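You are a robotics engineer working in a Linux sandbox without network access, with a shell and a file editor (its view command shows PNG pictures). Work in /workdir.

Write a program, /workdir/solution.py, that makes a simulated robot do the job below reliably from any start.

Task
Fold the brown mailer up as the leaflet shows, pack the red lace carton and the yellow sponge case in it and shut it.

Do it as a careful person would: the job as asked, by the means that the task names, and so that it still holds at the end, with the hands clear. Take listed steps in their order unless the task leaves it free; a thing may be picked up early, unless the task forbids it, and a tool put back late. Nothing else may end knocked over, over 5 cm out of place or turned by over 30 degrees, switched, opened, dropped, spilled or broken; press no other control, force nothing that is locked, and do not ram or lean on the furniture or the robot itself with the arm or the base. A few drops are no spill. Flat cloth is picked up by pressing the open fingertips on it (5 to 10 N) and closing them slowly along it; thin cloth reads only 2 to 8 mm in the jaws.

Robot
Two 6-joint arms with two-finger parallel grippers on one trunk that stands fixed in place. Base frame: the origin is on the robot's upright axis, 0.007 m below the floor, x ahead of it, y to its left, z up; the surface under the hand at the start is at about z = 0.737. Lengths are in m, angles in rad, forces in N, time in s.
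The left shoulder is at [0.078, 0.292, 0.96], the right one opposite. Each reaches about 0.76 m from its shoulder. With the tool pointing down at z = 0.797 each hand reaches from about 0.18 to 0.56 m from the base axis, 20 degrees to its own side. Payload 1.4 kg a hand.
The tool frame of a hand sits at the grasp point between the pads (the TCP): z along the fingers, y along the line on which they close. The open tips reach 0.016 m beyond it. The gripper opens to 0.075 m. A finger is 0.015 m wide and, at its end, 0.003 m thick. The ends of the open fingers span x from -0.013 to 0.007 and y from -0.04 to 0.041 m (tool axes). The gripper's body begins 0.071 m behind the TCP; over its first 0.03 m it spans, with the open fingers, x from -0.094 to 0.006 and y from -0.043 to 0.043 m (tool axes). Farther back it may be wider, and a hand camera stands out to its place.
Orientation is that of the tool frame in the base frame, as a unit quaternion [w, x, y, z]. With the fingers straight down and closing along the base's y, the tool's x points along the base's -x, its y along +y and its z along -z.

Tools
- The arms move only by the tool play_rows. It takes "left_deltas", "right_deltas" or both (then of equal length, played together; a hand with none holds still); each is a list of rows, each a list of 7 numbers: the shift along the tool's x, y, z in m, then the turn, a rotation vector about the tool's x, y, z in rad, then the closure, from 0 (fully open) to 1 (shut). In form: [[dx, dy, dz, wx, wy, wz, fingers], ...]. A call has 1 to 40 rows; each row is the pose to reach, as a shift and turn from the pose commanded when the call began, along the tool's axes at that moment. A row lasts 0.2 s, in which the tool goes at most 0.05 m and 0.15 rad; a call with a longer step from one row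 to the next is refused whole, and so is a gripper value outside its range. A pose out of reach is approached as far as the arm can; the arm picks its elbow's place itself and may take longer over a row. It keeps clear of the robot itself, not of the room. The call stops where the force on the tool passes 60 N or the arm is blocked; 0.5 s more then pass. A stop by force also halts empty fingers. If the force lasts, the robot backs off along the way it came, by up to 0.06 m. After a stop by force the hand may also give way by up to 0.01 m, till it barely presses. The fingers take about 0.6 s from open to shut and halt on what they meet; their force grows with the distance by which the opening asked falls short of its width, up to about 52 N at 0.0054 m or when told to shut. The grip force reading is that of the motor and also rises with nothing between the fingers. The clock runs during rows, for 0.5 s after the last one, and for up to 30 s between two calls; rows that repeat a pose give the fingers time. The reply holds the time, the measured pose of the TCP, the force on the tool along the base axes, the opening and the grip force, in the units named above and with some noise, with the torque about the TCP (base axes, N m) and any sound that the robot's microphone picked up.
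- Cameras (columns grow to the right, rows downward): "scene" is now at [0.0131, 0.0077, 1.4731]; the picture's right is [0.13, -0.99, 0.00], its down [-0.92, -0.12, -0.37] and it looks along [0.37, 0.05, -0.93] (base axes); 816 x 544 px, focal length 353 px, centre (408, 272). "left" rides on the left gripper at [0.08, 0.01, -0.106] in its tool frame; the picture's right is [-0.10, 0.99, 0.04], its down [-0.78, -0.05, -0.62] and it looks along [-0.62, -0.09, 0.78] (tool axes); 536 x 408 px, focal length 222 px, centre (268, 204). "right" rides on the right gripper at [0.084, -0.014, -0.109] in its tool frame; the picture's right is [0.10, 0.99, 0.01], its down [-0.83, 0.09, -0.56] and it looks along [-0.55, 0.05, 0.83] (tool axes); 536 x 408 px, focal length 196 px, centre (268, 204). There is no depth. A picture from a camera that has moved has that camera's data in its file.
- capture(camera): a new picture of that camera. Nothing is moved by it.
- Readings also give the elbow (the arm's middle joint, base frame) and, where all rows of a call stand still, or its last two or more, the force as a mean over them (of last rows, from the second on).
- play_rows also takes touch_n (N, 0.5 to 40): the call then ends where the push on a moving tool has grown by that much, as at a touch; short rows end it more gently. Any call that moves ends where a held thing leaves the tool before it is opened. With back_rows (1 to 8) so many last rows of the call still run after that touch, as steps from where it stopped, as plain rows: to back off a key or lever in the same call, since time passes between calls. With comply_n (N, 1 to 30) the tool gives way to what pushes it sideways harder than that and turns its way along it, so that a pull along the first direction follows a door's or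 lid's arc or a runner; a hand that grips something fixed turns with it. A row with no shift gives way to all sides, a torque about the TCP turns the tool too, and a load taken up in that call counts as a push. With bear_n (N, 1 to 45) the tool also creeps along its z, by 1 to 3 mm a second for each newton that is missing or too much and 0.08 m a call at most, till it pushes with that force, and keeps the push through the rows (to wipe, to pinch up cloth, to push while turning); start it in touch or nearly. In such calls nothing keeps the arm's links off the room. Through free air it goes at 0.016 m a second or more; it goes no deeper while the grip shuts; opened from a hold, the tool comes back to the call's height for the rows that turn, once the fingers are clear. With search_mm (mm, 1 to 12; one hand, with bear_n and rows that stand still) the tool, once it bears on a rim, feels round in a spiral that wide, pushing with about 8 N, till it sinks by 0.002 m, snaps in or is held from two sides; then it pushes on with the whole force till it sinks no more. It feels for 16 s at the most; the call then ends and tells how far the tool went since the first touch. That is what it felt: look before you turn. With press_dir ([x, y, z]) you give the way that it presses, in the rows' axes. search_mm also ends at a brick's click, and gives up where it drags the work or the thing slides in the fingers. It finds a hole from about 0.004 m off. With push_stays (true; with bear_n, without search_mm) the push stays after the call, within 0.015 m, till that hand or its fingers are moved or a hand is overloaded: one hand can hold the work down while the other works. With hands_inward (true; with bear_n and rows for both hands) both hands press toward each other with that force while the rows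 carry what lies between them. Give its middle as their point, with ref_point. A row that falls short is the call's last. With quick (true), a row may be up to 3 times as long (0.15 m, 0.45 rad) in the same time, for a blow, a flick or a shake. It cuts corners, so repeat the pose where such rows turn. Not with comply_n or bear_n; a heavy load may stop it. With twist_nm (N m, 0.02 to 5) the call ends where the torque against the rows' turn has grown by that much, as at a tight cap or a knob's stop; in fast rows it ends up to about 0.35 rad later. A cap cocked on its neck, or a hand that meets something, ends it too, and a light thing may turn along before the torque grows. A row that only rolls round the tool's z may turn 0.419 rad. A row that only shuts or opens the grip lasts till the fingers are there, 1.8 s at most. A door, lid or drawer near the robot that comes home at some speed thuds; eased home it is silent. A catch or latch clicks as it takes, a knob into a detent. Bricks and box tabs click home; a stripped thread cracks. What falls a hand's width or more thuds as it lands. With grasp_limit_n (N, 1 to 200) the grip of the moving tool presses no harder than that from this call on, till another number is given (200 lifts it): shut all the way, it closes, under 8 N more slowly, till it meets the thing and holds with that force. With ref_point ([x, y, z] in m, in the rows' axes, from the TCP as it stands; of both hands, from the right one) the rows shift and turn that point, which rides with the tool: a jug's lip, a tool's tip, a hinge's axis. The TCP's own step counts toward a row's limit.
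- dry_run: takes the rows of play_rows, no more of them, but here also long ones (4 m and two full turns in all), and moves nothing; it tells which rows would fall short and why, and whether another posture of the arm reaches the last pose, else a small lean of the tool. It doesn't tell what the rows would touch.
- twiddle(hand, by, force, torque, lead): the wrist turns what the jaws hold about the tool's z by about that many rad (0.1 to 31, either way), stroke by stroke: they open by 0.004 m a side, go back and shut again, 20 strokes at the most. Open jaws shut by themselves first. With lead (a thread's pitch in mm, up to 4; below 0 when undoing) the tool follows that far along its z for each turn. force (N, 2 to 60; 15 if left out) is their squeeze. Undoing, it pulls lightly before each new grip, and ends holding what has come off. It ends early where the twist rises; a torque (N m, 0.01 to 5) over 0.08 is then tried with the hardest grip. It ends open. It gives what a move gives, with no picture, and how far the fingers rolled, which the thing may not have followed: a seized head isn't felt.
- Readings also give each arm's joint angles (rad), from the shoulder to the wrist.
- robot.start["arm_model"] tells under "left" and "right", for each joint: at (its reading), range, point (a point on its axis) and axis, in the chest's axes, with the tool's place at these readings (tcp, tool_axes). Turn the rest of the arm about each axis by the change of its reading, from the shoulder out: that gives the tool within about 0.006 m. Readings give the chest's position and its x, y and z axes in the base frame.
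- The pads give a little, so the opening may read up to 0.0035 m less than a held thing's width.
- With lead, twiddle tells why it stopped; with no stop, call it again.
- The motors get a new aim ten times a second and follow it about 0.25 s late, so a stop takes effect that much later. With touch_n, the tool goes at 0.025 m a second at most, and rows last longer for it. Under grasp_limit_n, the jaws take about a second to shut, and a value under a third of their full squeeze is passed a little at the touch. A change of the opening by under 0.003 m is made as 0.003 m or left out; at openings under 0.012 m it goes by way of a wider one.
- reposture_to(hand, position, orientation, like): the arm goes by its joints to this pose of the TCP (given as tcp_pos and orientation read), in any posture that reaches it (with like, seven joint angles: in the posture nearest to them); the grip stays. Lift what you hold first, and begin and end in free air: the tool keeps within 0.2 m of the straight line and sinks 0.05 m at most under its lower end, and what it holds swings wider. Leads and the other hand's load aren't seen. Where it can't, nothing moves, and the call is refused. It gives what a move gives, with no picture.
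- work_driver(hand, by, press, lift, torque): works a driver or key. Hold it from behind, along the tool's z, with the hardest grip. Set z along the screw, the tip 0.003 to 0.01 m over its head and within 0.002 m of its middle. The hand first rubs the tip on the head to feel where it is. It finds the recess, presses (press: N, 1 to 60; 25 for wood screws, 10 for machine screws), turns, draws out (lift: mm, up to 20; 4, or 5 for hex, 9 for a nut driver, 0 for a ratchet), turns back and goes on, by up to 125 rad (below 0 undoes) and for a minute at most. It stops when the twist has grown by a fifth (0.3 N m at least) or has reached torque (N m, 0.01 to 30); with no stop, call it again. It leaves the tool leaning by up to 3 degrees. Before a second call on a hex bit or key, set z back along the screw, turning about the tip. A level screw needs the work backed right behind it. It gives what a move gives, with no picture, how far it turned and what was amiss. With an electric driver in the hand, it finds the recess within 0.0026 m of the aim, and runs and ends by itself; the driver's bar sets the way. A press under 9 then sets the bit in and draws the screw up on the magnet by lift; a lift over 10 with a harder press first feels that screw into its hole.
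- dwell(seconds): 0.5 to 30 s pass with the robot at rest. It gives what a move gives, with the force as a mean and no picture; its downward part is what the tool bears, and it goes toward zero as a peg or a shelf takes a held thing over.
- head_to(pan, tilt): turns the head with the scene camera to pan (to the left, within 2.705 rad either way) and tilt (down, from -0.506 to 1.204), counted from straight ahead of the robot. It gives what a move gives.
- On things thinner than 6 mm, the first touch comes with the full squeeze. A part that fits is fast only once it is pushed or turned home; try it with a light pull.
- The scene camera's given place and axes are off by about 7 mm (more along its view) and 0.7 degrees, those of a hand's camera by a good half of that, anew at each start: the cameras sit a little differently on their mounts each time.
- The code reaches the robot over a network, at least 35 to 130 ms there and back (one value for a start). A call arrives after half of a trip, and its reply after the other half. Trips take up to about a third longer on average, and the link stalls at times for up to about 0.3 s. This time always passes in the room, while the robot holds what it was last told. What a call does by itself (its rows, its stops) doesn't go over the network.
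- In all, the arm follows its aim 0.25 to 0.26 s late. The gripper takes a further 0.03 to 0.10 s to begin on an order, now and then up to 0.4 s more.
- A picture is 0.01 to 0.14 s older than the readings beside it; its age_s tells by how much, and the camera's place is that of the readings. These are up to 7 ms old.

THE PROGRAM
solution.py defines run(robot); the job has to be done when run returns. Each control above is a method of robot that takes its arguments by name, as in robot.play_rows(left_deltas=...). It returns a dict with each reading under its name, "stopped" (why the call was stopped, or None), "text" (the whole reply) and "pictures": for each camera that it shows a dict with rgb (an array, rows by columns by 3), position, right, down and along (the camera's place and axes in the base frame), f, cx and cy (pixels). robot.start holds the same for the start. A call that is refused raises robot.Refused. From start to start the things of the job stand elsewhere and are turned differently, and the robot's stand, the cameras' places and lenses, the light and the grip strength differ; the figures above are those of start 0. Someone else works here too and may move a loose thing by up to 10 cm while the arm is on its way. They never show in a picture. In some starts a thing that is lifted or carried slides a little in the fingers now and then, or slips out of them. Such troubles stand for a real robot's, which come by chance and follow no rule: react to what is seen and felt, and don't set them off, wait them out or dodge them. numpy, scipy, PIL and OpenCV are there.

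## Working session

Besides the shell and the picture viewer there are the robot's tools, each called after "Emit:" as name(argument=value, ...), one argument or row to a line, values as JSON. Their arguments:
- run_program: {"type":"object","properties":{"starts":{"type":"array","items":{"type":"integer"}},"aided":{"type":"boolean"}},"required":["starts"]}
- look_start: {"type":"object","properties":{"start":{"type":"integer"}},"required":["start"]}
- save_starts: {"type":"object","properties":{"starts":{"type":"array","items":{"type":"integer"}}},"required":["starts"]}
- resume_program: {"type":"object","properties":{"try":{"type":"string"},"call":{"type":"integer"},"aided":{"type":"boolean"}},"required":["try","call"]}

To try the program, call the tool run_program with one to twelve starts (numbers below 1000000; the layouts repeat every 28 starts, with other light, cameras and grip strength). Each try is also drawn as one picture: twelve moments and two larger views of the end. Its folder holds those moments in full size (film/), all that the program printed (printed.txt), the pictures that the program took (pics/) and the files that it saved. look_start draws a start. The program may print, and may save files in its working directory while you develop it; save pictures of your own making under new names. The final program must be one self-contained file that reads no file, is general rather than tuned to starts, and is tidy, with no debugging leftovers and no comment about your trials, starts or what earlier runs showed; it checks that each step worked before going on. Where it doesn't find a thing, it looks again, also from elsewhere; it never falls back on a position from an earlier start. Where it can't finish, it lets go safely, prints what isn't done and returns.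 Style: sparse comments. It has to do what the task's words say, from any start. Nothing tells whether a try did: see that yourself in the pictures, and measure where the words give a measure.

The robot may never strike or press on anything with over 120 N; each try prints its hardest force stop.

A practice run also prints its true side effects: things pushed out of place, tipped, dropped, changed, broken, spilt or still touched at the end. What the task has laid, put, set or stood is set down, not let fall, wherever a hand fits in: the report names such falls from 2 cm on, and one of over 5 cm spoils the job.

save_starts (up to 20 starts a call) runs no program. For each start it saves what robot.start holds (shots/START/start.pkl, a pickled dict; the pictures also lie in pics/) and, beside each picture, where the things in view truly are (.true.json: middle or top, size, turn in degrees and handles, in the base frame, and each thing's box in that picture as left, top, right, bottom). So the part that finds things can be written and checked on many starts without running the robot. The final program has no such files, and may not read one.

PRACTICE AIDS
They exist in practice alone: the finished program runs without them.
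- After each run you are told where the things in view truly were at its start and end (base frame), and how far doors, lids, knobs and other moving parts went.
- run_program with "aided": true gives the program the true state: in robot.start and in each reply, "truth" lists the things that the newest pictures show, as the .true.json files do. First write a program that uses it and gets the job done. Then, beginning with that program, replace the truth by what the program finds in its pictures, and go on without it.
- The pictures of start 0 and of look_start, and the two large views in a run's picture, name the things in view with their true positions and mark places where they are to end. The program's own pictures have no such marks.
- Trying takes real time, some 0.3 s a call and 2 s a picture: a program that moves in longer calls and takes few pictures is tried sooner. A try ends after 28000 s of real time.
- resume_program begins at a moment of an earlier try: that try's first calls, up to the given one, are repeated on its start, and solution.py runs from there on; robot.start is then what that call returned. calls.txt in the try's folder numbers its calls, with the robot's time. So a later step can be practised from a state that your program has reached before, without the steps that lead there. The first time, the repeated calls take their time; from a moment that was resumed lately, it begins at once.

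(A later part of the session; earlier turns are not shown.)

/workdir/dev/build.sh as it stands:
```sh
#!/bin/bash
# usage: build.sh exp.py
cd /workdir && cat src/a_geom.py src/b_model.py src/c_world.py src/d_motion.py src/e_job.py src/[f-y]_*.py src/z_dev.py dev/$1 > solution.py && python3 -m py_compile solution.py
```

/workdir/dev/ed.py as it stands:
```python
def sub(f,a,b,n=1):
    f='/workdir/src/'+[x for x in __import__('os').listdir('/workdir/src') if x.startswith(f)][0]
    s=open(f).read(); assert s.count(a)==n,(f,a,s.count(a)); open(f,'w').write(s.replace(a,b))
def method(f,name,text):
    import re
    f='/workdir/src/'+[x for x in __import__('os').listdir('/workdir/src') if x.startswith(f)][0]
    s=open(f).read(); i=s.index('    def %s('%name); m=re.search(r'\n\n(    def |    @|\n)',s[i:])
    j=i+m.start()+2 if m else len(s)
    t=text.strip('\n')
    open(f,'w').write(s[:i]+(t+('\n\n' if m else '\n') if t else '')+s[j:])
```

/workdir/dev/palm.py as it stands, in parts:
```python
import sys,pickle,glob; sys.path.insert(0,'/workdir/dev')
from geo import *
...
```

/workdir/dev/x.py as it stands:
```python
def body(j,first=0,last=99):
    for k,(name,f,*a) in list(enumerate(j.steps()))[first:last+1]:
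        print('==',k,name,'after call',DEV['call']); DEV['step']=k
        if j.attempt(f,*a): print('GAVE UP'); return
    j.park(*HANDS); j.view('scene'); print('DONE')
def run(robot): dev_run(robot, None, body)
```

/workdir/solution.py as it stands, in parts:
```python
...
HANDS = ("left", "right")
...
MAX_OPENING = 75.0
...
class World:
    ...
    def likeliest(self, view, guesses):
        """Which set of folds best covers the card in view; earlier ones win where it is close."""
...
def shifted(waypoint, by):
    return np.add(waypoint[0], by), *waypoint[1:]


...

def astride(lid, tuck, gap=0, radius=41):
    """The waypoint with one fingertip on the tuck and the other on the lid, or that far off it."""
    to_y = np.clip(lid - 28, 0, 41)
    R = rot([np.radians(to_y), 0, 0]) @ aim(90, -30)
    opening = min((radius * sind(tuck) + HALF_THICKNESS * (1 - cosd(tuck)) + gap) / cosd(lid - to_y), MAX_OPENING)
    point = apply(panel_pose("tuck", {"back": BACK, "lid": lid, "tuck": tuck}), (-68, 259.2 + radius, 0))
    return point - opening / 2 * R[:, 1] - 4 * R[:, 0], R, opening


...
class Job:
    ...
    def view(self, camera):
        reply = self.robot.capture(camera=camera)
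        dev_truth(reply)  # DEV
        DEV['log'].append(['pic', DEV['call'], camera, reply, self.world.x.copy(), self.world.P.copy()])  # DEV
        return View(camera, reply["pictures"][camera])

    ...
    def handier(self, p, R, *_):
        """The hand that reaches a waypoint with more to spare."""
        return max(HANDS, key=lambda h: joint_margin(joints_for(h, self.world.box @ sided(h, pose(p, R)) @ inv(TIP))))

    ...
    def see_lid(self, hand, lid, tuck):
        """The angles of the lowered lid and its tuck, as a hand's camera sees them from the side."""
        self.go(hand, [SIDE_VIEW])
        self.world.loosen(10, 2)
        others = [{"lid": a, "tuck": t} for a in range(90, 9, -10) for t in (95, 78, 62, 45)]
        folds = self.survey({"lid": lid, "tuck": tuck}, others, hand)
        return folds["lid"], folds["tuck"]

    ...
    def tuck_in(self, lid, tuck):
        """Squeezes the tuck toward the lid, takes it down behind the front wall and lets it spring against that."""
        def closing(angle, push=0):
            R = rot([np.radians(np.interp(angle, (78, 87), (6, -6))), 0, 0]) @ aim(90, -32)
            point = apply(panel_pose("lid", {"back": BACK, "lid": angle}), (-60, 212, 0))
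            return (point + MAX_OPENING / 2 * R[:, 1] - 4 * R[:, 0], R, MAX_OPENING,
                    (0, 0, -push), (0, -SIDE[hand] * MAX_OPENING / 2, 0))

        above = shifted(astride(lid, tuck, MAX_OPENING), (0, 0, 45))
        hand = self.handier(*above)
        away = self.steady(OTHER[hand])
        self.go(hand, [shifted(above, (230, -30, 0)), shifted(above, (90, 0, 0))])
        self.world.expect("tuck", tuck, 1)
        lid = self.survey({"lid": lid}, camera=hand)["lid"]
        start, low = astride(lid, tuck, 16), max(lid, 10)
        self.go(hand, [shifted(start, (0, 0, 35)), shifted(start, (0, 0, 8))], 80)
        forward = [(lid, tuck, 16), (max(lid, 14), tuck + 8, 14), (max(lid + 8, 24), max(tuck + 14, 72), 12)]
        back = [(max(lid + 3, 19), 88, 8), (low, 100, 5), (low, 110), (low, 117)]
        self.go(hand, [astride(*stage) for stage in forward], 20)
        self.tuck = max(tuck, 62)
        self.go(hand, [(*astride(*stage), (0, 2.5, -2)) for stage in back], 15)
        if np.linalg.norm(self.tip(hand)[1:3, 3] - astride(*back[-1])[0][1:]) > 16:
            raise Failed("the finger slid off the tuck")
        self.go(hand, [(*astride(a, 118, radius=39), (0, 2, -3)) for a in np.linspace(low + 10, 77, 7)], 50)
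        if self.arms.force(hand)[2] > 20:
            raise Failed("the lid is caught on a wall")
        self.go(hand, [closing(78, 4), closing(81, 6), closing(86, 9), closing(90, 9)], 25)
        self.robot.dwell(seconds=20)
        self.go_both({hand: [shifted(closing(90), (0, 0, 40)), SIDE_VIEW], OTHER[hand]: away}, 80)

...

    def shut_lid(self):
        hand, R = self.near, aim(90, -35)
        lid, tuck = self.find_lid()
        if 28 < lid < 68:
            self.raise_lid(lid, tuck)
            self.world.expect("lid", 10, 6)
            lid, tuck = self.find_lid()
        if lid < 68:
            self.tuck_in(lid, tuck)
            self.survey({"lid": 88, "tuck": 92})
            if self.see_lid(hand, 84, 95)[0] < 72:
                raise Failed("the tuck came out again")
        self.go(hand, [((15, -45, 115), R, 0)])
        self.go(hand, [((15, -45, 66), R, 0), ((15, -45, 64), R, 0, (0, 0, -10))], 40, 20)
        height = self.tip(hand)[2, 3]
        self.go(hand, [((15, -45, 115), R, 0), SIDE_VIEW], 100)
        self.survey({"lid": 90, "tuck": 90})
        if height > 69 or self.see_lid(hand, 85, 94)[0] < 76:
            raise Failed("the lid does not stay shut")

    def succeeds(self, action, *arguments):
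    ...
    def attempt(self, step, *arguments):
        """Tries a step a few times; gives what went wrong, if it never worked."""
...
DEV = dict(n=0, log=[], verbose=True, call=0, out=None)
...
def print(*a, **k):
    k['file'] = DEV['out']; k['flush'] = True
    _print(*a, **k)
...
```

```bash
cd /workdir && cp -r src /tmp/src_104 && cat > /tmp/e.py <<'EOF'
import sys; sys.path.insert(0,'/workdir/dev')
from ed import *
sub('e','def astride(lid, tuck, gap=0, radius=41):','def astride(lid, tuck, gap=0, radius=41, ahead=0):')
sub('e','to_y = np.clip(lid - 28, 0, 41)','to_y = np.clip(lid - 28, ahead, 41)')
sub('h','''        above = shifted(astride(lid, tuck, MAX_OPENING), (0, 0, 45))
        hand = self.handier(*above)
''','''        above = shifted(astride(lid, tuck, MAX_OPENING, ahead=8), (0, 0, 45))
        hand = self.handier(*astride(10, 117))
''')
sub('h','''40, 20)
        height''','''40, 20 + 100 * self.failures)
        height''')
sub('h','''        if height > 69 or self.see_lid(hand, 85, 94)[0] < 76:
''','''        if height > 69 or not self.looks_shut(hand):
''')
sub('h','''    def shut_lid(self):''','''    def looks_shut(self, hand):
        lids = [{"lid": a} for a in (90, 81, 75, 65)]
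        return self.see_lid(hand, 88, 92)[0] > 74 and self.world.likeliest(self.view(hand), lids) is lids[0]

    def shut_lid(self):''')
method('e','insist','')
method('e','lag','')
EOF
python3 /tmp/e.py && cat > src/j_main.txt <<'EOF'


def run(robot):
    job = Job(robot)
    steps = job.steps()
    for done, (name, *step) in enumerate(steps):
        trouble = job.attempt(*step)
        if trouble:
            print(f"Could not {name}: {trouble}.")
            print("Not done:", "; ".join(left for left, *_ in steps[done:]))
            break
    job.succeeds(job.park, *HANDS)
EOF
cat > dev/final.sh <<'EOF'
#!/bin/bash
cd /workdir && cat src/[a-i]_*.py src/j_main.txt | grep -v '# DEV' > solution.py && python3 -m py_compile solution.py && wc solution.py
EOF
chmod +x dev/final.sh; dev/final.sh; python3 -m pyflakes solution.py 2>&1 | head; grep -n "lag(\|insist\|dev_\|DEV" solution.py
sed -i 's/^    w.loosen(5,2); w.expect(.lid.,90,.1).*/    w.loosen(12,3); w.expect("lid",88,6); w.expect("tuck",92,6); n=w.observe(v); print(round(w.folds["lid"]),w.likeliest(v,[{"lid":a} for a in (90,81,75,65)]),end=" ")/' dev/ajar.py; dev/build.sh x.py; python3 dev/ajar.py
```

```text
 1417  8356 68136 solution.py
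python3.13: No module named pyflakes
83 {'lid': 90} 094_start123 r true 91 old 83 367 [0, 4, -3, -81, -146, -225, -300]
86 {'lid': 90} 095_start138 l true 86 old 87 264 [0, 0, -10, -67, -119, -181, -240]
84 {'lid': 90} 096_start138 l true 85 old 96 360 [0, 0, 14, -11, -89, -148, -214]
84 {'lid': 90} 098_start138 l true 91 old 84 449 [0, 0, -1, -49, -122, -191, -262]
83 {'lid': 90} 099_start140 l true 91 old 83 404 [0, 12, 6, -42, -102, -185, -273]
91 {'lid': 90} 099_start142 r true 91 old 90 283 [0, 7, -36, -112, -196, -283, -368]
83 {'lid': 90} 099_start143 r true 91 old 83 347 [0, 0, -19, -97, -202, -297, -392]
85 {'lid': 90} 099_start144 r true 91 old 85 419 [0, 0, -12, -86, -137, -221, -318]
82 {'lid': 90} 099_start145 r true 91 old 80 302 [0, 0, -14, -110, -207, -306, -437]
80 {'lid': 81} 099_start147 l true 81 old 80 325 [0, 0, 28, 107, 89, 24, -68]
85 {'lid': 90} 101_start147 r true 91 old 85 397 [0, 0, -17, -96, -195, -307, -413]
84 {'lid': 90} 103_start147 r true 91 old 84 389 [0, 0, -16, -99, -201, -305, -435]
88 {'lid': 90} 104_start138 r true 91 old 92 312 [0, -3, -36, -119, -210, -306, -370]
```

Emit:
run_program(
  starts=[148,149,150,151,152,153,154,155,156,157],
  aided=true,
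)

```text
start 148: the program ran to its end; ended at 643 s after 302 calls; force stops 0; side effects: none; picture: runs/105_start148/film.png
truly, at the start (base frame, m): brown mailer middle [0.315, -0.047, 0.725], turned -94.0 degrees; red lace carton middle [0.389, 0.291, 0.733], turned -83.0 degrees; brown mailer inside top [0.319, -0.047, 0.727], turned -94.0 degrees; yellow sponge case middle [0.299, -0.406, 0.733], turned 11.0 degrees; brown mailer left front ear middle [0.229, 0.095, 0.725], turned to -0.0 degrees (shut 90.0, open 0.0); brown mailer right outer wall middle [0.305, -0.186, 0.725], turned to 0.0 degrees (shut 90.0, open 0.0); brown mailer left outer wall middle [0.326, 0.093, 0.725], turned to 0.0 degrees (shut 90.0, open 0.0); brown mailer right wall top middle [0.302, -0.221, 0.725], turned to 0.0 degrees (shut 90.0, open 0.0); brown mailer left wall top middle [0.329, 0.128, 0.725], turned to 0.0 degrees (shut 90.0, open 0.0); brown mailer right front ear middle [0.209, -0.174, 0.725], turned to -0.0 degrees (shut 90.0, open 0.0); brown mailer right inner wall middle [0.3, -0.255, 0.725], turned to 0.0 degrees (shut 90.0, open 0.0); brown mailer left inner wall middle [0.331, 0.162, 0.725], turned to 0.0 degrees (shut 90.0, open 0.0); brown mailer front wall middle [0.218, -0.039, 0.725], turned to 0.0 degrees (shut 90.0, open 0.0); brown mailer right back ear middle [0.402, -0.188, 0.725], turned to 0.0 degrees (shut 90.0, open 0.0); brown mailer left back ear middle [0.422, 0.081, 0.725], turned to 0.0 degrees (shut 90.0, open 0.0); brown mailer back wall middle [0.413, -0.054, 0.725], turned to -0.0 degrees (shut 90.0, open 0.0)
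truly, at the end (base frame, m): red lace carton middle [0.397, 0.001, 0.736], turned -3.0 degrees; yellow sponge case middle [0.39, -0.078, 0.736], turned -2.0 degrees; brown mailer right wall top middle [0.381, -0.143, 0.789], turned to 90.4 degrees (shut 90.0, open 0.0); brown mailer right front ear middle [0.344, -0.141, 0.756], turned to 89.6 degrees (shut 90.0, open 0.0); brown mailer right outer wall middle [0.381, -0.146, 0.757], turned to 89.6 degrees (shut 90.0, open 0.0); brown mailer right inner wall middle [0.382, -0.139, 0.757], turned to 88.9 degrees (shut 90.0, open 0.0); brown mailer right lid wing middle [0.381, -0.135, 0.763], turned to 89.1 degrees (shut 90.0, open 0.0); brown mailer left wall top middle [0.39, 0.067, 0.788], turned to 91.2 degrees (shut 90.0, open 0.0); brown mailer left outer wall middle [0.39, 0.071, 0.757], turned to 89.6 degrees (shut 90.0, open 0.0); brown mailer left inner wall middle [0.39, 0.063, 0.757], turned to 88.1 degrees (shut 90.0, open 0.0); red t-shirt middle [0.642, -0.443, 0.756], its own corners (two of the hem, then the upper outer ends) [[0.563, -0.441, 0.725], [0.635, -0.439, 0.725], [0.682, -0.546, 0.725], [0.595, -0.362, 0.725]], the middle of its top edge [0.723, -0.474, 0.729], 20% lying open; brown mailer left lid wing middle [0.39, 0.059, 0.763], turned to 91.2 degrees (shut 90.0, open 0.0); brown mailer lid middle [0.386, -0.038, 0.786], turned to 91.0 degrees (shut 90.0, open 0.0); brown mailer front wall middle [0.319, -0.035, 0.757], turned to 89.3 degrees (shut 90.0, open 0.0); lace stud middle [0.651, 0.268, 0.741], turned -95.0 degrees; brown mailer back wall middle [0.452, -0.041, 0.757], turned to 91.0 degrees (shut 90.0, open 0.0)
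truly, parts that move: brown mailer left front ear turns from 90 (shut) to 0 (open) degrees: -0 at the start, -31.1 to 148.1 on the way, 89.6 at the end; brown mailer right outer wall turns from 90 (shut) to 0 (open) degrees: 0 at the start, -0.1 to 90.4 on the way, 89.6 at the end; brown mailer left outer wall turns from 90 (shut) to 0 (open) degrees: 0 at the start, -0.2 to 90.4 on the way, 89.6 at the end; brown mailer right wall top turns from 90 (shut) to 0 (open) degrees: 0 at the start, 0 to 99.4 on the way, 90.4 at the end; brown mailer left wall top turns from 90 (shut) to 0 (open) degrees: 0 at the start, 0 to 99.2 on the way, 91.2 at the end; brown mailer right front ear turns from 90 (shut) to 0 (open) degrees: -0 at the start, -31.1 to 148.3 on the way, 89.6 at the end; brown mailer right inner wall turns from 90 (shut) to 0 (open) degrees: 0 at the start, 0 to 110.3 on the way, 88.9 at the end; brown mailer left inner wall turns from 90 (shut) to 0 (open) degrees: 0 at the start, 0 to 110.1 on the way, 88.1 at the end

start 149: the program ran to its end; ended at 612 s after 278 calls; force stops 0; side effects: none; picture: runs/105_start149/film.png
truly, at the start (base frame, m): brown mailer middle [0.374, -0.028, 0.739], turned -86.0 degrees; red lace carton middle [0.346, 0.283, 0.747], turned -129.0 degrees; brown mailer inside top [0.378, -0.028, 0.741], turned -86.0 degrees; yellow sponge case middle [0.363, -0.463, 0.747], turned 161.0 degrees; brown mailer left front ear middle [0.268, 0.1, 0.739], turned to -0.0 degrees (shut 90.0, open 0.0); brown mailer left outer wall middle [0.364, 0.112, 0.739], turned to 0.0 degrees (shut 90.0, open 0.0); brown mailer left wall top middle [0.362, 0.147, 0.739], turned to 0.0 degrees (shut 90.0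, open 0.0); brown mailer left inner wall middle [0.359, 0.181, 0.739], turned to 0.0 degrees (shut 90.0, open 0.0); brown mailer front wall middle [0.276, -0.035, 0.739], turned to 0.0 degrees (shut 90.0, open 0.0); brown mailer left back ear middle [0.461, 0.113, 0.739], turned to 0.0 degrees (shut 90.0, open 0.0); brown mailer back wall middle [0.472, -0.021, 0.739], turned to -0.0 degrees (shut 90.0, open 0.0); brown mailer left lid wing middle [0.561, 0.106, 0.739], turned to 0.0 degrees (shut 90.0, open 0.0); brown mailer right front ear middle [0.287, -0.169, 0.739], turned to -0.0 degrees (shut 90.0, open 0.0); brown mailer right outer wall middle [0.384, -0.168, 0.739], turned to 0.0 degrees (shut 90.0, open 0.0); brown mailer lid middle [0.568, -0.014, 0.739], turned to 0.0 degrees (shut 90.0, open 0.0); brown mailer right back ear middle [0.48, -0.156, 0.739], turned to 0.0 degrees (shut 90.0, open 0.0)
truly, at the end (base frame, m): red lace carton middle [0.411, 0.002, 0.75], turned 177.0 degrees; brown mailer right wall top middle [0.393, -0.142, 0.802], turned to 90.9 degrees (shut 90.0, open 0.0); brown mailer right outer wall middle [0.393, -0.145, 0.771], turned to 89.6 degrees (shut 90.0, open 0.0); brown mailer right inner wall middle [0.394, -0.138, 0.771], turned to 88.5 degrees (shut 90.0, open 0.0); brown mailer right lid wing middle [0.393, -0.134, 0.776], turned to 89.1 degrees (shut 90.0, open 0.0); brown mailer left wall top middle [0.405, 0.069, 0.802], turned to 90.6 degrees (shut 90.0, open 0.0); lace stud middle [0.611, 0.299, 0.755], turned -88.0 degrees; brown mailer left outer wall middle [0.405, 0.072, 0.771], turned to 89.6 degrees (shut 90.0, open 0.0); brown mailer left inner wall middle [0.405, 0.065, 0.771], turned to 88.8 degrees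 (shut 90.0, open 0.0); lace stud middle [0.612, 0.258, 0.755], turned -88.0 degrees; brown mailer lid middle [0.399, -0.036, 0.8], turned to 90.9 degrees (shut 90.0, open 0.0); brown mailer front wall middle [0.332, -0.033, 0.771], turned to 89.2 degrees (shut 90.0, open 0.0); orange elastic lace middle [0.642, 0.3, 0.755]; lace holder middle [0.642, 0.3, 0.745], turned -88.0 degrees; lace stud middle [0.614, 0.216, 0.755], turned -88.0 degrees; orange elastic lace middle [0.643, 0.258, 0.755]
truly, parts that move: brown mailer left front ear turns from 90 (shut) to 0 (open) degrees: -0 at the start, -39.1 to 148 on the way, 89.6 at the end; brown mailer left outer wall turns from 90 (shut) to 0 (open) degrees: 0 at the start, -0.2 to 90.4 on the way, 89.6 at the end; brown mailer left wall top turns from 90 (shut) to 0 (open) degrees: 0 at the start, 0 to 99.1 on the way, 90.6 at the end; brown mailer left inner wall turns from 90 (shut) to 0 (open) degrees: 0 at the start, 0 to 110.4 on the way, 88.8 at the end; brown mailer front wall turns from 90 (shut) to 0 (open) degrees: 0 at the start, 0 to 149.5 on the way, 89.2 at the end; brown mailer left back ear turns from 90 (shut) to 0 (open) degrees: 0 at the start, 0 to 148 on the way, 89.6 at the end; brown mailer back wall turns from 90 (shut) to 0 (open) degrees: -0 at the start, -0.1 to 91.2 on the way, 91.2 at the end; brown mailer left lid wing turns from 90 (shut) to 0 (open) degrees: 0 at the start, 0 to 152.9 on the way, 89 at the end

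start 150: the program ran to its end; ended at 625 s after 275 calls; force stops 0; side effects: none; picture: runs/105_start150/film.png
truly, at the start (base frame, m): brown mailer middle [0.38, -0.124, 0.722], turned -82.0 degrees; red lace carton middle [0.434, 0.281, 0.729], turned 109.0 degrees; brown mailer inside top [0.384, -0.123, 0.723], turned -82.0 degrees; yellow sponge case middle [0.319, -0.49, 0.729], turned -118.0 degrees; brown mailer right front ear middle [0.302, -0.271, 0.722], turned to -0.0 degrees (shut 90.0, open 0.0); brown mailer right wall top middle [0.404, -0.297, 0.722], turned to 0.0 degrees (shut 90.0, open 0.0); brown mailer right inner wall middle [0.408, -0.331, 0.722], turned to 0.0 degrees (shut 90.0, open 0.0); brown mailer right outer wall middle [0.399, -0.263, 0.722], turned to 0.0 degrees (shut 90.0, open 0.0); brown mailer front wall middle [0.283, -0.137, 0.722], turned to 0.0 degrees (shut 90.0, open 0.0); brown mailer right back ear middle [0.494, -0.245, 0.722], turned to 0.0 degrees (shut 90.0, open 0.0); brown mailer back wall middle [0.477, -0.111, 0.722], turned to -0.0 degrees (shut 90.0, open 0.0); brown mailer left inner wall middle [0.352, 0.083, 0.722], turned to 0.0 degrees (shut 90.0, open 0.0); brown mailer right lid wing middle [0.591, -0.217, 0.722], turned to 0.0 degrees (shut 90.0, open 0.0); brown mailer left front ear middle [0.266, -0.003, 0.722], turned to -0.0 degrees (shut 90.0, open 0.0); brown mailer left wall top middle [0.357, 0.049, 0.722], turned to 0.0 degrees (shut 90.0, open 0.0); brown mailer lid middle [0.573, -0.098, 0.722], turned to 0.0 degrees (shut 90.0, open 0.0)
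truly, at the end (base frame, m): brown mailer middle [0.407, -0.048, 0.722], turned -92.0 degrees; red lace carton middle [0.417, -0.009, 0.732], turned 179.0 degrees; brown mailer inside top [0.411, -0.048, 0.723], turned -92.0 degrees; brown mailer right wall top middle [0.404, -0.153, 0.785], turned to 90.8 degrees (shut 90.0, open 0.0); brown mailer right outer wall middle [0.404, -0.157, 0.754], turned to 89.6 degrees (shut 90.0, open 0.0); brown mailer right lid wing middle [0.403, -0.145, 0.759], turned to 89.1 degrees (shut 90.0, open 0.0); brown mailer right inner wall middle [0.404, -0.149, 0.754], turned to 88.6 degrees (shut 90.0, open 0.0); brown mailer left wall top middle [0.409, 0.057, 0.785], turned to 90.3 degrees (shut 90.0, open 0.0); brown mailer left outer wall middle [0.41, 0.06, 0.754], turned to 89.6 degrees (shut 90.0, open 0.0); brown mailer left inner wall middle [0.409, 0.053, 0.754], turned to 89.0 degrees (shut 90.0, open 0.0); brown mailer left lid wing middle [0.409, 0.049, 0.759], turned to 89.1 degrees (shut 90.0, open 0.0); brown mailer lid middle [0.407, -0.048, 0.783], turned to 90.8 degrees (shut 90.0, open 0.0); brown mailer front wall middle [0.34, -0.046, 0.753], turned to 89.2 degrees (shut 90.0, open 0.0); brown mailer tuck flap middle [0.343, -0.046, 0.752], turned to 88.8 degrees (shut 90.0, open 0.0); brown mailer back wall middle [0.472, -0.05, 0.754], turned to 91.2 degrees (shut 90.0, open 0.0)
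truly, parts that move: brown mailer right front ear turns from 90 (shut) to 0 (open) degrees: -0 at the start, -41.5 to 149.3 on the way, 89.6 at the end; brown mailer right wall top turns from 90 (shut) to 0 (open) degrees: 0 at the start, -0.1 to 99.3 on the way, 90.8 at the end; brown mailer right inner wall turns from 90 (shut) to 0 (open) degrees: 0 at the start, 0 to 110.9 on the way, 88.6 at the end; brown mailer right outer wall turns from 90 (shut) to 0 (open) degrees: 0 at the start, -0.3 to 90.4 on the way, 89.6 at the end; brown mailer front wall turns from 90 (shut) to 0 (open) degrees: 0 at the start, 0 to 150.1 on the way, 89.2 at the end; brown mailer right back ear turns from 90 (shut) to 0 (open) degrees: 0 at the start, 0 to 147.7 on the way, 89.6 at the end; brown mailer back wall turns from 90 (shut) to 0 (open) degrees: -0 at the start, -0.1 to 91.2 on the way, 91.2 at the end; brown mailer left inner wall turns from 90 (shut) to 0 (open) degrees: 0 at the start, 0 to 110.7 on the way, 89 at the end

start 151: the program ran to its end; ended at 606 s after 271 calls; force stops 0; side effects: none; picture: runs/105_start151/film.png
truly, at the start (base frame, m): brown mailer middle [0.399, -0.06, 0.73], turned -83.0 degrees; red lace carton middle [0.331, 0.341, 0.738], turned -103.0 degrees; brown mailer inside top [0.403, -0.06, 0.732], turned -83.0 degrees; yellow sponge case middle [0.519, -0.398, 0.738], turned 25.0 degrees; brown mailer right front ear middle [0.319, -0.205, 0.73], turned to -0.0 degrees (shut 90.0, open 0.0); brown mailer right outer wall middle [0.416, -0.199, 0.73], turned to 0.0 degrees (shut 90.0, open 0.0); brown mailer right wall top middle [0.42, -0.234, 0.73], turned to 0.0 degrees (shut 90.0, open 0.0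); brown mailer right inner wall middle [0.424, -0.268, 0.73], turned to 0.0 degrees (shut 90.0, open 0.0); brown mailer left front ear middle [0.287, 0.063, 0.73], turned to -0.0 degrees (shut 90.0, open 0.0); brown mailer front wall middle [0.302, -0.072, 0.73], turned to 0.0 degrees (shut 90.0, open 0.0); brown mailer right back ear middle [0.511, -0.183, 0.73], turned to 0.0 degrees (shut 90.0, open 0.0); brown mailer left outer wall middle [0.383, 0.079, 0.73], turned to 0.0 degrees (shut 90.0, open 0.0); brown mailer left wall top middle [0.379, 0.114, 0.73], turned to 0.0 degrees (shut 90.0, open 0.0); brown mailer left inner wall middle [0.375, 0.148, 0.73], turned to 0.0 degrees (shut 90.0, open 0.0); brown mailer back wall middle [0.497, -0.049, 0.73], turned to -0.0 degrees (shut 90.0, open 0.0); brown mailer left back ear middle [0.48, 0.085, 0.73], turned to 0.0 degrees (shut 90.0, open 0.0)
truly, at the end (base frame, m): red lace carton middle [0.409, 0.036, 0.741], turned -180.0 degrees; brown mailer right wall top middle [0.401, -0.11, 0.793], turned to 90.6 degrees (shut 90.0, open 0.0); brown mailer left wall top middle [0.399, 0.101, 0.793], turned to 90.4 degrees (shut 90.0, open 0.0); brown mailer right outer wall middle [0.401, -0.113, 0.762], turned to 89.6 degrees (shut 90.0, open 0.0); brown mailer right inner wall middle [0.401, -0.106, 0.762], turned to 88.7 degrees (shut 90.0, open 0.0); brown mailer right lid wing middle [0.401, -0.102, 0.767], turned to 89.1 degrees (shut 90.0, open 0.0); brown mailer left outer wall middle [0.399, 0.104, 0.762], turned to 89.6 degrees (shut 90.0, open 0.0); brown mailer left inner wall middle [0.399, 0.097, 0.762], turned to 89.0 degrees (shut 90.0, open 0.0); lace stud middle [0.641, 0.443, 0.745], turned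 -84.0 degrees; lace stud middle [0.645, 0.401, 0.745], turned -84.0 degrees; lace stud middle [0.649, 0.36, 0.745], turned -84.0 degrees; lace stud middle [0.653, 0.318, 0.745], turned -84.0 degrees; orange elastic lace middle [0.676, 0.405, 0.745]; lace stud middle [0.658, 0.276, 0.745], turned -84.0 degrees; orange elastic lace middle [0.68, 0.363, 0.745]; brown mailer lid middle [0.4, -0.004, 0.791], turned to 90.9 degrees (shut 90.0, open 0.0)
truly, parts that move: brown mailer right front ear turns from 90 (shut) to 0 (open) degrees: -0 at the start, -39.6 to 147.5 on the way, 89.6 at the end; brown mailer right outer wall turns from 90 (shut) to 0 (open) degrees: 0 at the start, 0 to 90.4 on the way, 89.6 at the end; brown mailer right wall top turns from 90 (shut) to 0 (open) degrees: 0 at the start, 0 to 99.3 on the way, 90.6 at the end; brown mailer right inner wall turns from 90 (shut) to 0 (open) degrees: 0 at the start, 0 to 110.7 on the way, 88.7 at the end; brown mailer left front ear turns from 90 (shut) to 0 (open) degrees: -0 at the start, -39.6 to 148.8 on the way, 89.6 at the end; brown mailer front wall turns from 90 (shut) to 0 (open) degrees: 0 at the start, 0 to 149.6 on the way, 89.2 at the end; brown mailer right back ear turns from 90 (shut) to 0 (open) degrees: 0 at the start, 0 to 147.6 on the way, 89.6 at the end; brown mailer left outer wall turns from 90 (shut) to 0 (open) degrees: 0 at the start, -0.2 to 90.4 on the way, 89.6 at the end

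start 152: the program ran to its end; ended at 722 s after 339 calls; force stops 0; side effects: lace carton broken; picture: runs/105_start152/film.png
truly, at the start (base frame, m): brown mailer middle [0.397, 0.002, 0.733], turned -72.0 degrees; red lace carton middle [0.347, 0.332, 0.74], turned -83.0 degrees; brown mailer inside top [0.401, 0.003, 0.734], turned -72.0 degrees; yellow sponge case middle [0.35, -0.339, 0.74], turned -41.0 degrees; brown mailer right front ear middle [0.348, -0.157, 0.733], turned to -0.0 degrees (shut 90.0, open 0.0); brown mailer front wall middle [0.304, -0.029, 0.733], turned to 0.0 degrees (shut 90.0, open 0.0); brown mailer right outer wall middle [0.441, -0.131, 0.733], turned to 0.0 degrees (shut 90.0, open 0.0); brown mailer right wall top middle [0.452, -0.164, 0.733], turned to 0.0 degrees (shut 90.0, open 0.0); brown mailer right inner wall middle [0.463, -0.197, 0.733], turned to 0.0 degrees (shut 90.0, open 0.0); brown mailer left wall top middle [0.342, 0.168, 0.733], turned to 0.0 degrees (shut 90.0, open 0.0); brown mailer left inner wall middle [0.331, 0.2, 0.733], turned to 0.0 degrees (shut 90.0, open 0.0); brown mailer left outer wall middle [0.353, 0.135, 0.733], turned to 0.0 degrees (shut 90.0, open 0.0); brown mailer left front ear middle [0.263, 0.099, 0.733], turned to -0.0 degrees (shut 90.0, open 0.0); brown mailer right back ear middle [0.531, -0.096, 0.733], turned to 0.0 degrees (shut 90.0, open 0.0); brown mailer back wall middle [0.49, 0.033, 0.733], turned to -0.0 degrees (shut 90.0, open 0.0); brown mailer left back ear middle [0.446, 0.16, 0.733], turned to 0.0 degrees (shut 90.0, open 0.0)
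truly, at the end (base frame, m): red lace carton middle [0.431, 0.031, 0.743], turned 1.0 degrees; yellow sponge case middle [0.44, -0.048, 0.743], turned 1.0 degrees; brown mailer right wall top middle [0.427, -0.115, 0.796], turned to 90.9 degrees (shut 90.0, open 0.0); brown mailer left wall top middle [0.422, 0.095, 0.796], turned to 89.9 degrees (shut 90.0, open 0.0); brown mailer right outer wall middle [0.427, -0.119, 0.764], turned to 89.6 degrees (shut 90.0, open 0.0); brown mailer right inner wall middle [0.427, -0.112, 0.764], turned to 88.5 degrees (shut 90.0, open 0.0); brown mailer right lid wing middle [0.427, -0.108, 0.77], turned to 89.1 degrees (shut 90.0, open 0.0); lace stud middle [0.606, 0.326, 0.748], turned -84.0 degrees; brown mailer left outer wall middle [0.422, 0.098, 0.764], turned to 89.6 degrees (shut 90.0, open 0.0); brown mailer left inner wall middle [0.422, 0.091, 0.765], turned to 89.5 degrees (shut 90.0, open 0.0); brown mailer left lid wing middle [0.422, 0.087, 0.77], turned to 90.2 degrees (shut 90.0, open 0.0); lace holder middle [0.629, 0.412, 0.738], turned -85.0 degrees; orange elastic lace middle [0.637, 0.329, 0.748]; lace stud middle [0.664, 0.374, 0.748], turned 95.0 degrees; lace stud middle [0.668, 0.332, 0.748], turned 95.0 degrees; brown mailer front wall middle [0.358, -0.012, 0.764], turned to 89.2 degrees (shut 90.0, open 0.0)
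truly, parts that move: brown mailer right front ear turns from 90 (shut) to 0 (open) degrees: -0 at the start, -62.9 to 148.1 on the way, 89.6 at the end; brown mailer front wall turns from 90 (shut) to 0 (open) degrees: 0 at the start, 0 to 156.2 on the way, 89.2 at the end; brown mailer right outer wall turns from 90 (shut) to 0 (open) degrees: 0 at the start, -0.2 to 90.4 on the way, 89.6 at the end; brown mailer right wall top turns from 90 (shut) to 0 (open) degrees: 0 at the start, 0 to 98.9 on the way, 90.9 at the end; brown mailer right inner wall turns from 90 (shut) to 0 (open) degrees: 0 at the start, 0 to 108.1 on the way, 88.5 at the end; brown mailer left wall top turns from 90 (shut) to 0 (open) degrees: 0 at the start, -0.1 to 91.2 on the way, 89.9 at the end; brown mailer left inner wall turns from 90 (shut) to 0 (open) degrees: 0 at the start, 0 to 110.7 on the way, 89.5 at the end; brown mailer left outer wall turns from 90 (shut) to 0 (open) degrees: 0 at the start, -0.1 to 90.4 on the way, 89.6 at the end

start 153: the program ran to its end; ended at 606 s after 272 calls; force stops 0; side effects: none; picture: runs/105_start153/film.png
truly, at the start (base frame, m): brown mailer middle [0.386, 0.013, 0.733], turned -95.0 degrees; red lace carton middle [0.41, 0.41, 0.741], turned 165.0 degrees; brown mailer inside top [0.39, 0.013, 0.735], turned -95.0 degrees; yellow sponge case middle [0.406, -0.316, 0.741], turned -24.0 degrees; brown mailer right front ear middle [0.278, -0.113, 0.733], turned to -0.0 degrees (shut 90.0, open 0.0); brown mailer right outer wall middle [0.374, -0.126, 0.733], turned to 0.0 degrees (shut 90.0, open 0.0); brown mailer right wall top middle [0.371, -0.161, 0.733], turned to 0.0 degrees (shut 90.0, open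 0.0); brown mailer front wall middle [0.289, 0.022, 0.733], turned to 0.0 degrees (shut 90.0, open 0.0); brown mailer right inner wall middle [0.368, -0.195, 0.733], turned to 0.0 degrees (shut 90.0, open 0.0); brown mailer right back ear middle [0.471, -0.13, 0.733], turned to 0.0 degrees (shut 90.0, open 0.0); brown mailer left front ear middle [0.302, 0.156, 0.733], turned to -0.0 degrees (shut 90.0, open 0.0); brown mailer back wall middle [0.484, 0.004, 0.733], turned to -0.0 degrees (shut 90.0, open 0.0); brown mailer left outer wall middle [0.399, 0.153, 0.733], turned to 0.0 degrees (shut 90.0, open 0.0); brown mailer left wall top middle [0.402, 0.187, 0.733], turned to 0.0 degrees (shut 90.0, open 0.0); brown mailer left inner wall middle [0.405, 0.221, 0.733], turned to 0.0 degrees (shut 90.0, open 0.0); brown mailer right lid wing middle [0.571, -0.124, 0.733], turned to 0.0 degrees (shut 90.0, open 0.0)
truly, at the end (base frame, m): brown mailer middle [0.429, -0.008, 0.733], turned -94.0 degrees; red lace carton middle [0.441, 0.033, 0.744], turned 177.0 degrees; brown mailer inside top [0.433, -0.008, 0.735], turned -94.0 degrees; yellow sponge case middle [0.443, -0.048, 0.744], turned -5.0 degrees; brown mailer right wall top middle [0.422, -0.113, 0.796], turned to 91.2 degrees (shut 90.0, open 0.0); brown mailer left wall top middle [0.436, 0.097, 0.796], turned to 90.1 degrees (shut 90.0, open 0.0); brown mailer right outer wall middle [0.422, -0.116, 0.765], turned to 89.6 degrees (shut 90.0, open 0.0); brown mailer right inner wall middle [0.422, -0.109, 0.765], turned to 88.1 degrees (shut 90.0, open 0.0); brown mailer right lid wing middle [0.422, -0.105, 0.77], turned to 89.1 degrees (shut 90.0, open 0.0); brown mailer left outer wall middle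 [0.436, 0.1, 0.765], turned to 89.6 degrees (shut 90.0, open 0.0); brown mailer left inner wall middle [0.436, 0.093, 0.765], turned to 89.3 degrees (shut 90.0, open 0.0); brown mailer left lid wing middle [0.435, 0.089, 0.77], turned to 89.1 degrees (shut 90.0, open 0.0); lace stud middle [0.692, 0.324, 0.749], turned -91.0 degrees; brown mailer lid middle [0.429, -0.008, 0.794], turned to 90.8 degrees (shut 90.0, open 0.0); brown mailer front wall middle [0.362, -0.004, 0.765], turned to 89.2 degrees (shut 90.0, open 0.0); brown mailer tuck flap middle [0.365, -0.004, 0.764], turned to 88.8 degrees (shut 90.0, open 0.0)
truly, parts that move: brown mailer right front ear turns from 90 (shut) to 0 (open) degrees: -0 at the start, -38.6 to 146.7 on the way, 89.6 at the end; brown mailer right outer wall turns from 90 (shut) to 0 (open) degrees: 0 at the start, -0.1 to 90.4 on the way, 89.6 at the end; brown mailer right wall top turns from 90 (shut) to 0 (open) degrees: 0 at the start, 0 to 99 on the way, 91.2 at the end; brown mailer front wall turns from 90 (shut) to 0 (open) degrees: 0 at the start, 0 to 149.4 on the way, 89.2 at the end; brown mailer right inner wall turns from 90 (shut) to 0 (open) degrees: 0 at the start, 0 to 100.8 on the way, 88.1 at the end; brown mailer right back ear turns from 90 (shut) to 0 (open) degrees: 0 at the start, 0 to 148.2 on the way, 89.9 at the end; brown mailer left front ear turns from 90 (shut) to 0 (open) degrees: -0 at the start, -38.6 to 148.7 on the way, 89.6 at the end; brown mailer back wall turns from 90 (shut) to 0 (open) degrees: -0 at the start, -0.1 to 91.2 on the way, 91.2 at the end

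start 154: the program ran to its end; ended at 612 s after 279 calls; force stops 0; side effects: none; picture: runs/105_start154/film.png
truly, at the start (base frame, m): brown mailer middle [0.329, -0.085, 0.733], turned -99.0 degrees; red lace carton middle [0.373, 0.314, 0.741], turned 60.0 degrees; brown mailer inside top [0.333, -0.086, 0.735], turned -99.0 degrees; yellow sponge case middle [0.387, -0.413, 0.741], turned -34.0 degrees; brown mailer right wall top middle [0.302, -0.258, 0.733], turned to 0.0 degrees (shut 90.0, open 0.0); brown mailer right outer wall middle [0.307, -0.224, 0.733], turned to 0.0 degrees (shut 90.0, open 0.0); brown mailer right inner wall middle [0.297, -0.292, 0.733], turned to 0.0 degrees (shut 90.0, open 0.0); brown mailer left front ear middle [0.255, 0.063, 0.733], turned to -0.0 degrees (shut 90.0, open 0.0); brown mailer right back ear middle [0.404, -0.234, 0.733], turned to 0.0 degrees (shut 90.0, open 0.0); brown mailer right front ear middle [0.213, -0.203, 0.733], turned to -0.0 degrees (shut 90.0, open 0.0); brown mailer left outer wall middle [0.351, 0.053, 0.733], turned to 0.0 degrees (shut 90.0, open 0.0); brown mailer left wall top middle [0.357, 0.087, 0.733], turned to 0.0 degrees (shut 90.0, open 0.0); brown mailer left inner wall middle [0.362, 0.121, 0.733], turned to 0.0 degrees (shut 90.0, open 0.0); brown mailer front wall middle [0.233, -0.07, 0.733], turned to 0.0 degrees (shut 90.0, open 0.0); brown mailer back wall middle [0.426, -0.101, 0.733], turned to -0.0 degrees (shut 90.0, open 0.0); brown mailer right lid wing middle [0.504, -0.235, 0.733], turned to 0.0 degrees (shut 90.0, open 0.0)
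truly, at the end (base frame, m): red lace carton middle [0.414, 0.022, 0.744], turned -2.0 degrees; brown mailer right wall top middle [0.399, -0.121, 0.796], turned to 91.1 degrees (shut 90.0, open 0.0); brown mailer right outer wall middle [0.399, -0.125, 0.765], turned to 89.6 degrees (shut 90.0, open 0.0); brown mailer right inner wall middle [0.399, -0.117, 0.765], turned to 88.3 degrees (shut 90.0, open 0.0); brown mailer right lid wing middle [0.399, -0.113, 0.77], turned to 89.1 degrees (shut 90.0, open 0.0); brown mailer left wall top middle [0.407, 0.089, 0.796], turned to 89.4 degrees (shut 90.0, open 0.0); brown mailer left outer wall middle [0.408, 0.092, 0.765], turned to 89.6 degrees (shut 90.0, open 0.0); brown mailer left inner wall middle [0.407, 0.085, 0.765], turned to 89.9 degrees (shut 90.0, open 0.0); lace stud middle [0.634, 0.345, 0.748], turned -89.0 degrees; lace stud middle [0.635, 0.303, 0.748], turned -89.0 degrees; lace stud middle [0.636, 0.261, 0.748], turned -89.0 degrees; brown mailer lid middle [0.404, -0.016, 0.794], turned to 90.8 degrees (shut 90.0, open 0.0); brown mailer front wall middle [0.336, -0.014, 0.764], turned to 89.2 degrees (shut 90.0, open 0.0); orange elastic lace middle [0.666, 0.303, 0.748]; lace stud middle [0.636, 0.219, 0.748], turned -89.0 degrees; orange elastic lace middle [0.667, 0.261, 0.748]
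truly, parts that move: brown mailer right wall top turns from 90 (shut) to 0 (open) degrees: 0 at the start, 0 to 99.4 on the way, 91.1 at the end; brown mailer right outer wall turns from 90 (shut) to 0 (open) degrees: 0 at the start, 0 to 90.4 on the way, 89.6 at the end; brown mailer right inner wall turns from 90 (shut) to 0 (open) degrees: 0 at the start, 0 to 110.5 on the way, 88.3 at the end; brown mailer left front ear turns from 90 (shut) to 0 (open) degrees: -0 at the start, -31 to 148.4 on the way, 89.6 at the end; brown mailer right back ear turns from 90 (shut) to 0 (open) degrees: 0 at the start, 0 to 146.7 on the way, 89.6 at the end; brown mailer right front ear turns from 90 (shut) to 0 (open) degrees: -0 at the start, -31 to 148.6 on the way, 89.6 at the end; brown mailer left outer wall turns from 90 (shut) to 0 (open) degrees: 0 at the start, -0.2 to 90.4 on the way, 89.6 at the end; brown mailer left wall top turns from 90 (shut) to 0 (open) degrees: 0 at the start, 0 to 99.1 on the way, 89.4 at the end

start 155: the program ran to its end; ended at 609 s after 280 calls; force stops 0; side effects: none; picture: runs/105_start155/film.png
truly, at the start (base frame, m): brown mailer middle [0.36, -0.061, 0.74], turned -104.0 degrees; red lace carton middle [0.372, 0.286, 0.747], turned 100.0 degrees; brown mailer inside top [0.364, -0.062, 0.741], turned -104.0 degrees; yellow sponge case middle [0.391, -0.431, 0.747], turned -21.0 degrees; brown mailer left front ear middle [0.298, 0.093, 0.74], turned to -0.0 degrees (shut 90.0, open 0.0); brown mailer front wall middle [0.265, -0.038, 0.74], turned to 0.0 degrees (shut 90.0, open 0.0); brown mailer left outer wall middle [0.393, 0.075, 0.74], turned to 0.0 degrees (shut 90.0, open 0.0);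 brown mailer left wall top middle [0.401, 0.109, 0.74], turned to 0.0 degrees (shut 90.0, open 0.0); brown mailer left inner wall middle [0.409, 0.143, 0.74], turned to 0.0 degrees (shut 90.0, open 0.0); brown mailer left back ear middle [0.486, 0.048, 0.74], turned to 0.0 degrees (shut 90.0, open 0.0); brown mailer right front ear middle [0.234, -0.169, 0.74], turned to -0.0 degrees (shut 90.0, open 0.0); brown mailer back wall middle [0.455, -0.084, 0.74], turned to -0.0 degrees (shut 90.0, open 0.0); brown mailer right outer wall middle [0.327, -0.197, 0.74], turned to 0.0 degrees (shut 90.0, open 0.0); brown mailer right inner wall middle [0.311, -0.264, 0.74], turned to 0.0 degrees (shut 90.0, open 0.0); brown mailer right wall top middle [0.319, -0.231, 0.74], turned to 0.0 degrees (shut 90.0, open 0.0); brown mailer left lid wing middle [0.579, 0.01, 0.74], turned to 0.0 degrees (shut 90.0, open 0.0)
truly, at the end (base frame, m): red lace carton middle [0.419, 0.018, 0.75], turned 179.0 degrees; brown mailer right wall top middle [0.41, -0.131, 0.803], turned to 91.3 degrees (shut 90.0, open 0.0); brown mailer right outer wall middle [0.41, -0.134, 0.772], turned to 89.6 degrees (shut 90.0, open 0.0); brown mailer right inner wall middle [0.41, -0.127, 0.772], turned to 88.0 degrees (shut 90.0, open 0.0); brown mailer right lid wing middle [0.409, -0.123, 0.777], turned to 89.1 degrees (shut 90.0, open 0.0); brown mailer left wall top middle [0.41, 0.079, 0.803], turned to 93.1 degrees (shut 90.0, open 0.0); brown mailer left outer wall middle [0.41, 0.083, 0.772], turned to 89.6 degrees (shut 90.0, open 0.0); brown mailer left inner wall middle [0.41, 0.076, 0.772], turned to 86.3 degrees (shut 90.0, open 0.0); brown mailer left lid wing middle [0.41, 0.072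, 0.777], turned to 89.0 degrees (shut 90.0, open 0.0); lace stud middle [0.627, 0.282, 0.755], turned -85.0 degrees; orange elastic lace middle [0.654, 0.327, 0.755]; lace stud middle [0.631, 0.24, 0.755], turned -85.0 degrees; lace holder middle [0.654, 0.327, 0.745], turned -85.0 degrees; orange elastic lace middle [0.658, 0.285, 0.755]; brown mailer lid middle [0.41, -0.026, 0.801], turned to 90.9 degrees (shut 90.0, open 0.0); brown mailer front wall middle [0.343, -0.025, 0.771], turned to 89.2 degrees (shut 90.0, open 0.0)
truly, parts that move: brown mailer left front ear turns from 90 (shut) to 0 (open) degrees: -0 at the start, -42.9 to 149.1 on the way, 89.6 at the end; brown mailer front wall turns from 90 (shut) to 0 (open) degrees: 0 at the start, 0 to 150.5 on the way, 89.2 at the end; brown mailer left outer wall turns from 90 (shut) to 0 (open) degrees: 0 at the start, -0.1 to 90.5 on the way, 89.6 at the end; brown mailer left wall top turns from 90 (shut) to 0 (open) degrees: 0 at the start, 0 to 95.5 on the way, 93.1 at the end; brown mailer left inner wall turns from 90 (shut) to 0 (open) degrees: 0 at the start, 0 to 111 on the way, 86.3 at the end; brown mailer left back ear turns from 90 (shut) to 0 (open) degrees: 0 at the start, 0 to 146.7 on the way, 89.6 at the end; brown mailer right front ear turns from 90 (shut) to 0 (open) degrees: -0 at the start, -42.9 to 147 on the way, 89.6 at the end; brown mailer back wall turns from 90 (shut) to 0 (open) degrees: -0 at the start, -0.2 to 91.2 on the way, 91.2 at the end

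start 156: the program ran to its end; ended at 633 s after 296 calls; force stops 0; side effects: none; picture: runs/105_start156/film.png
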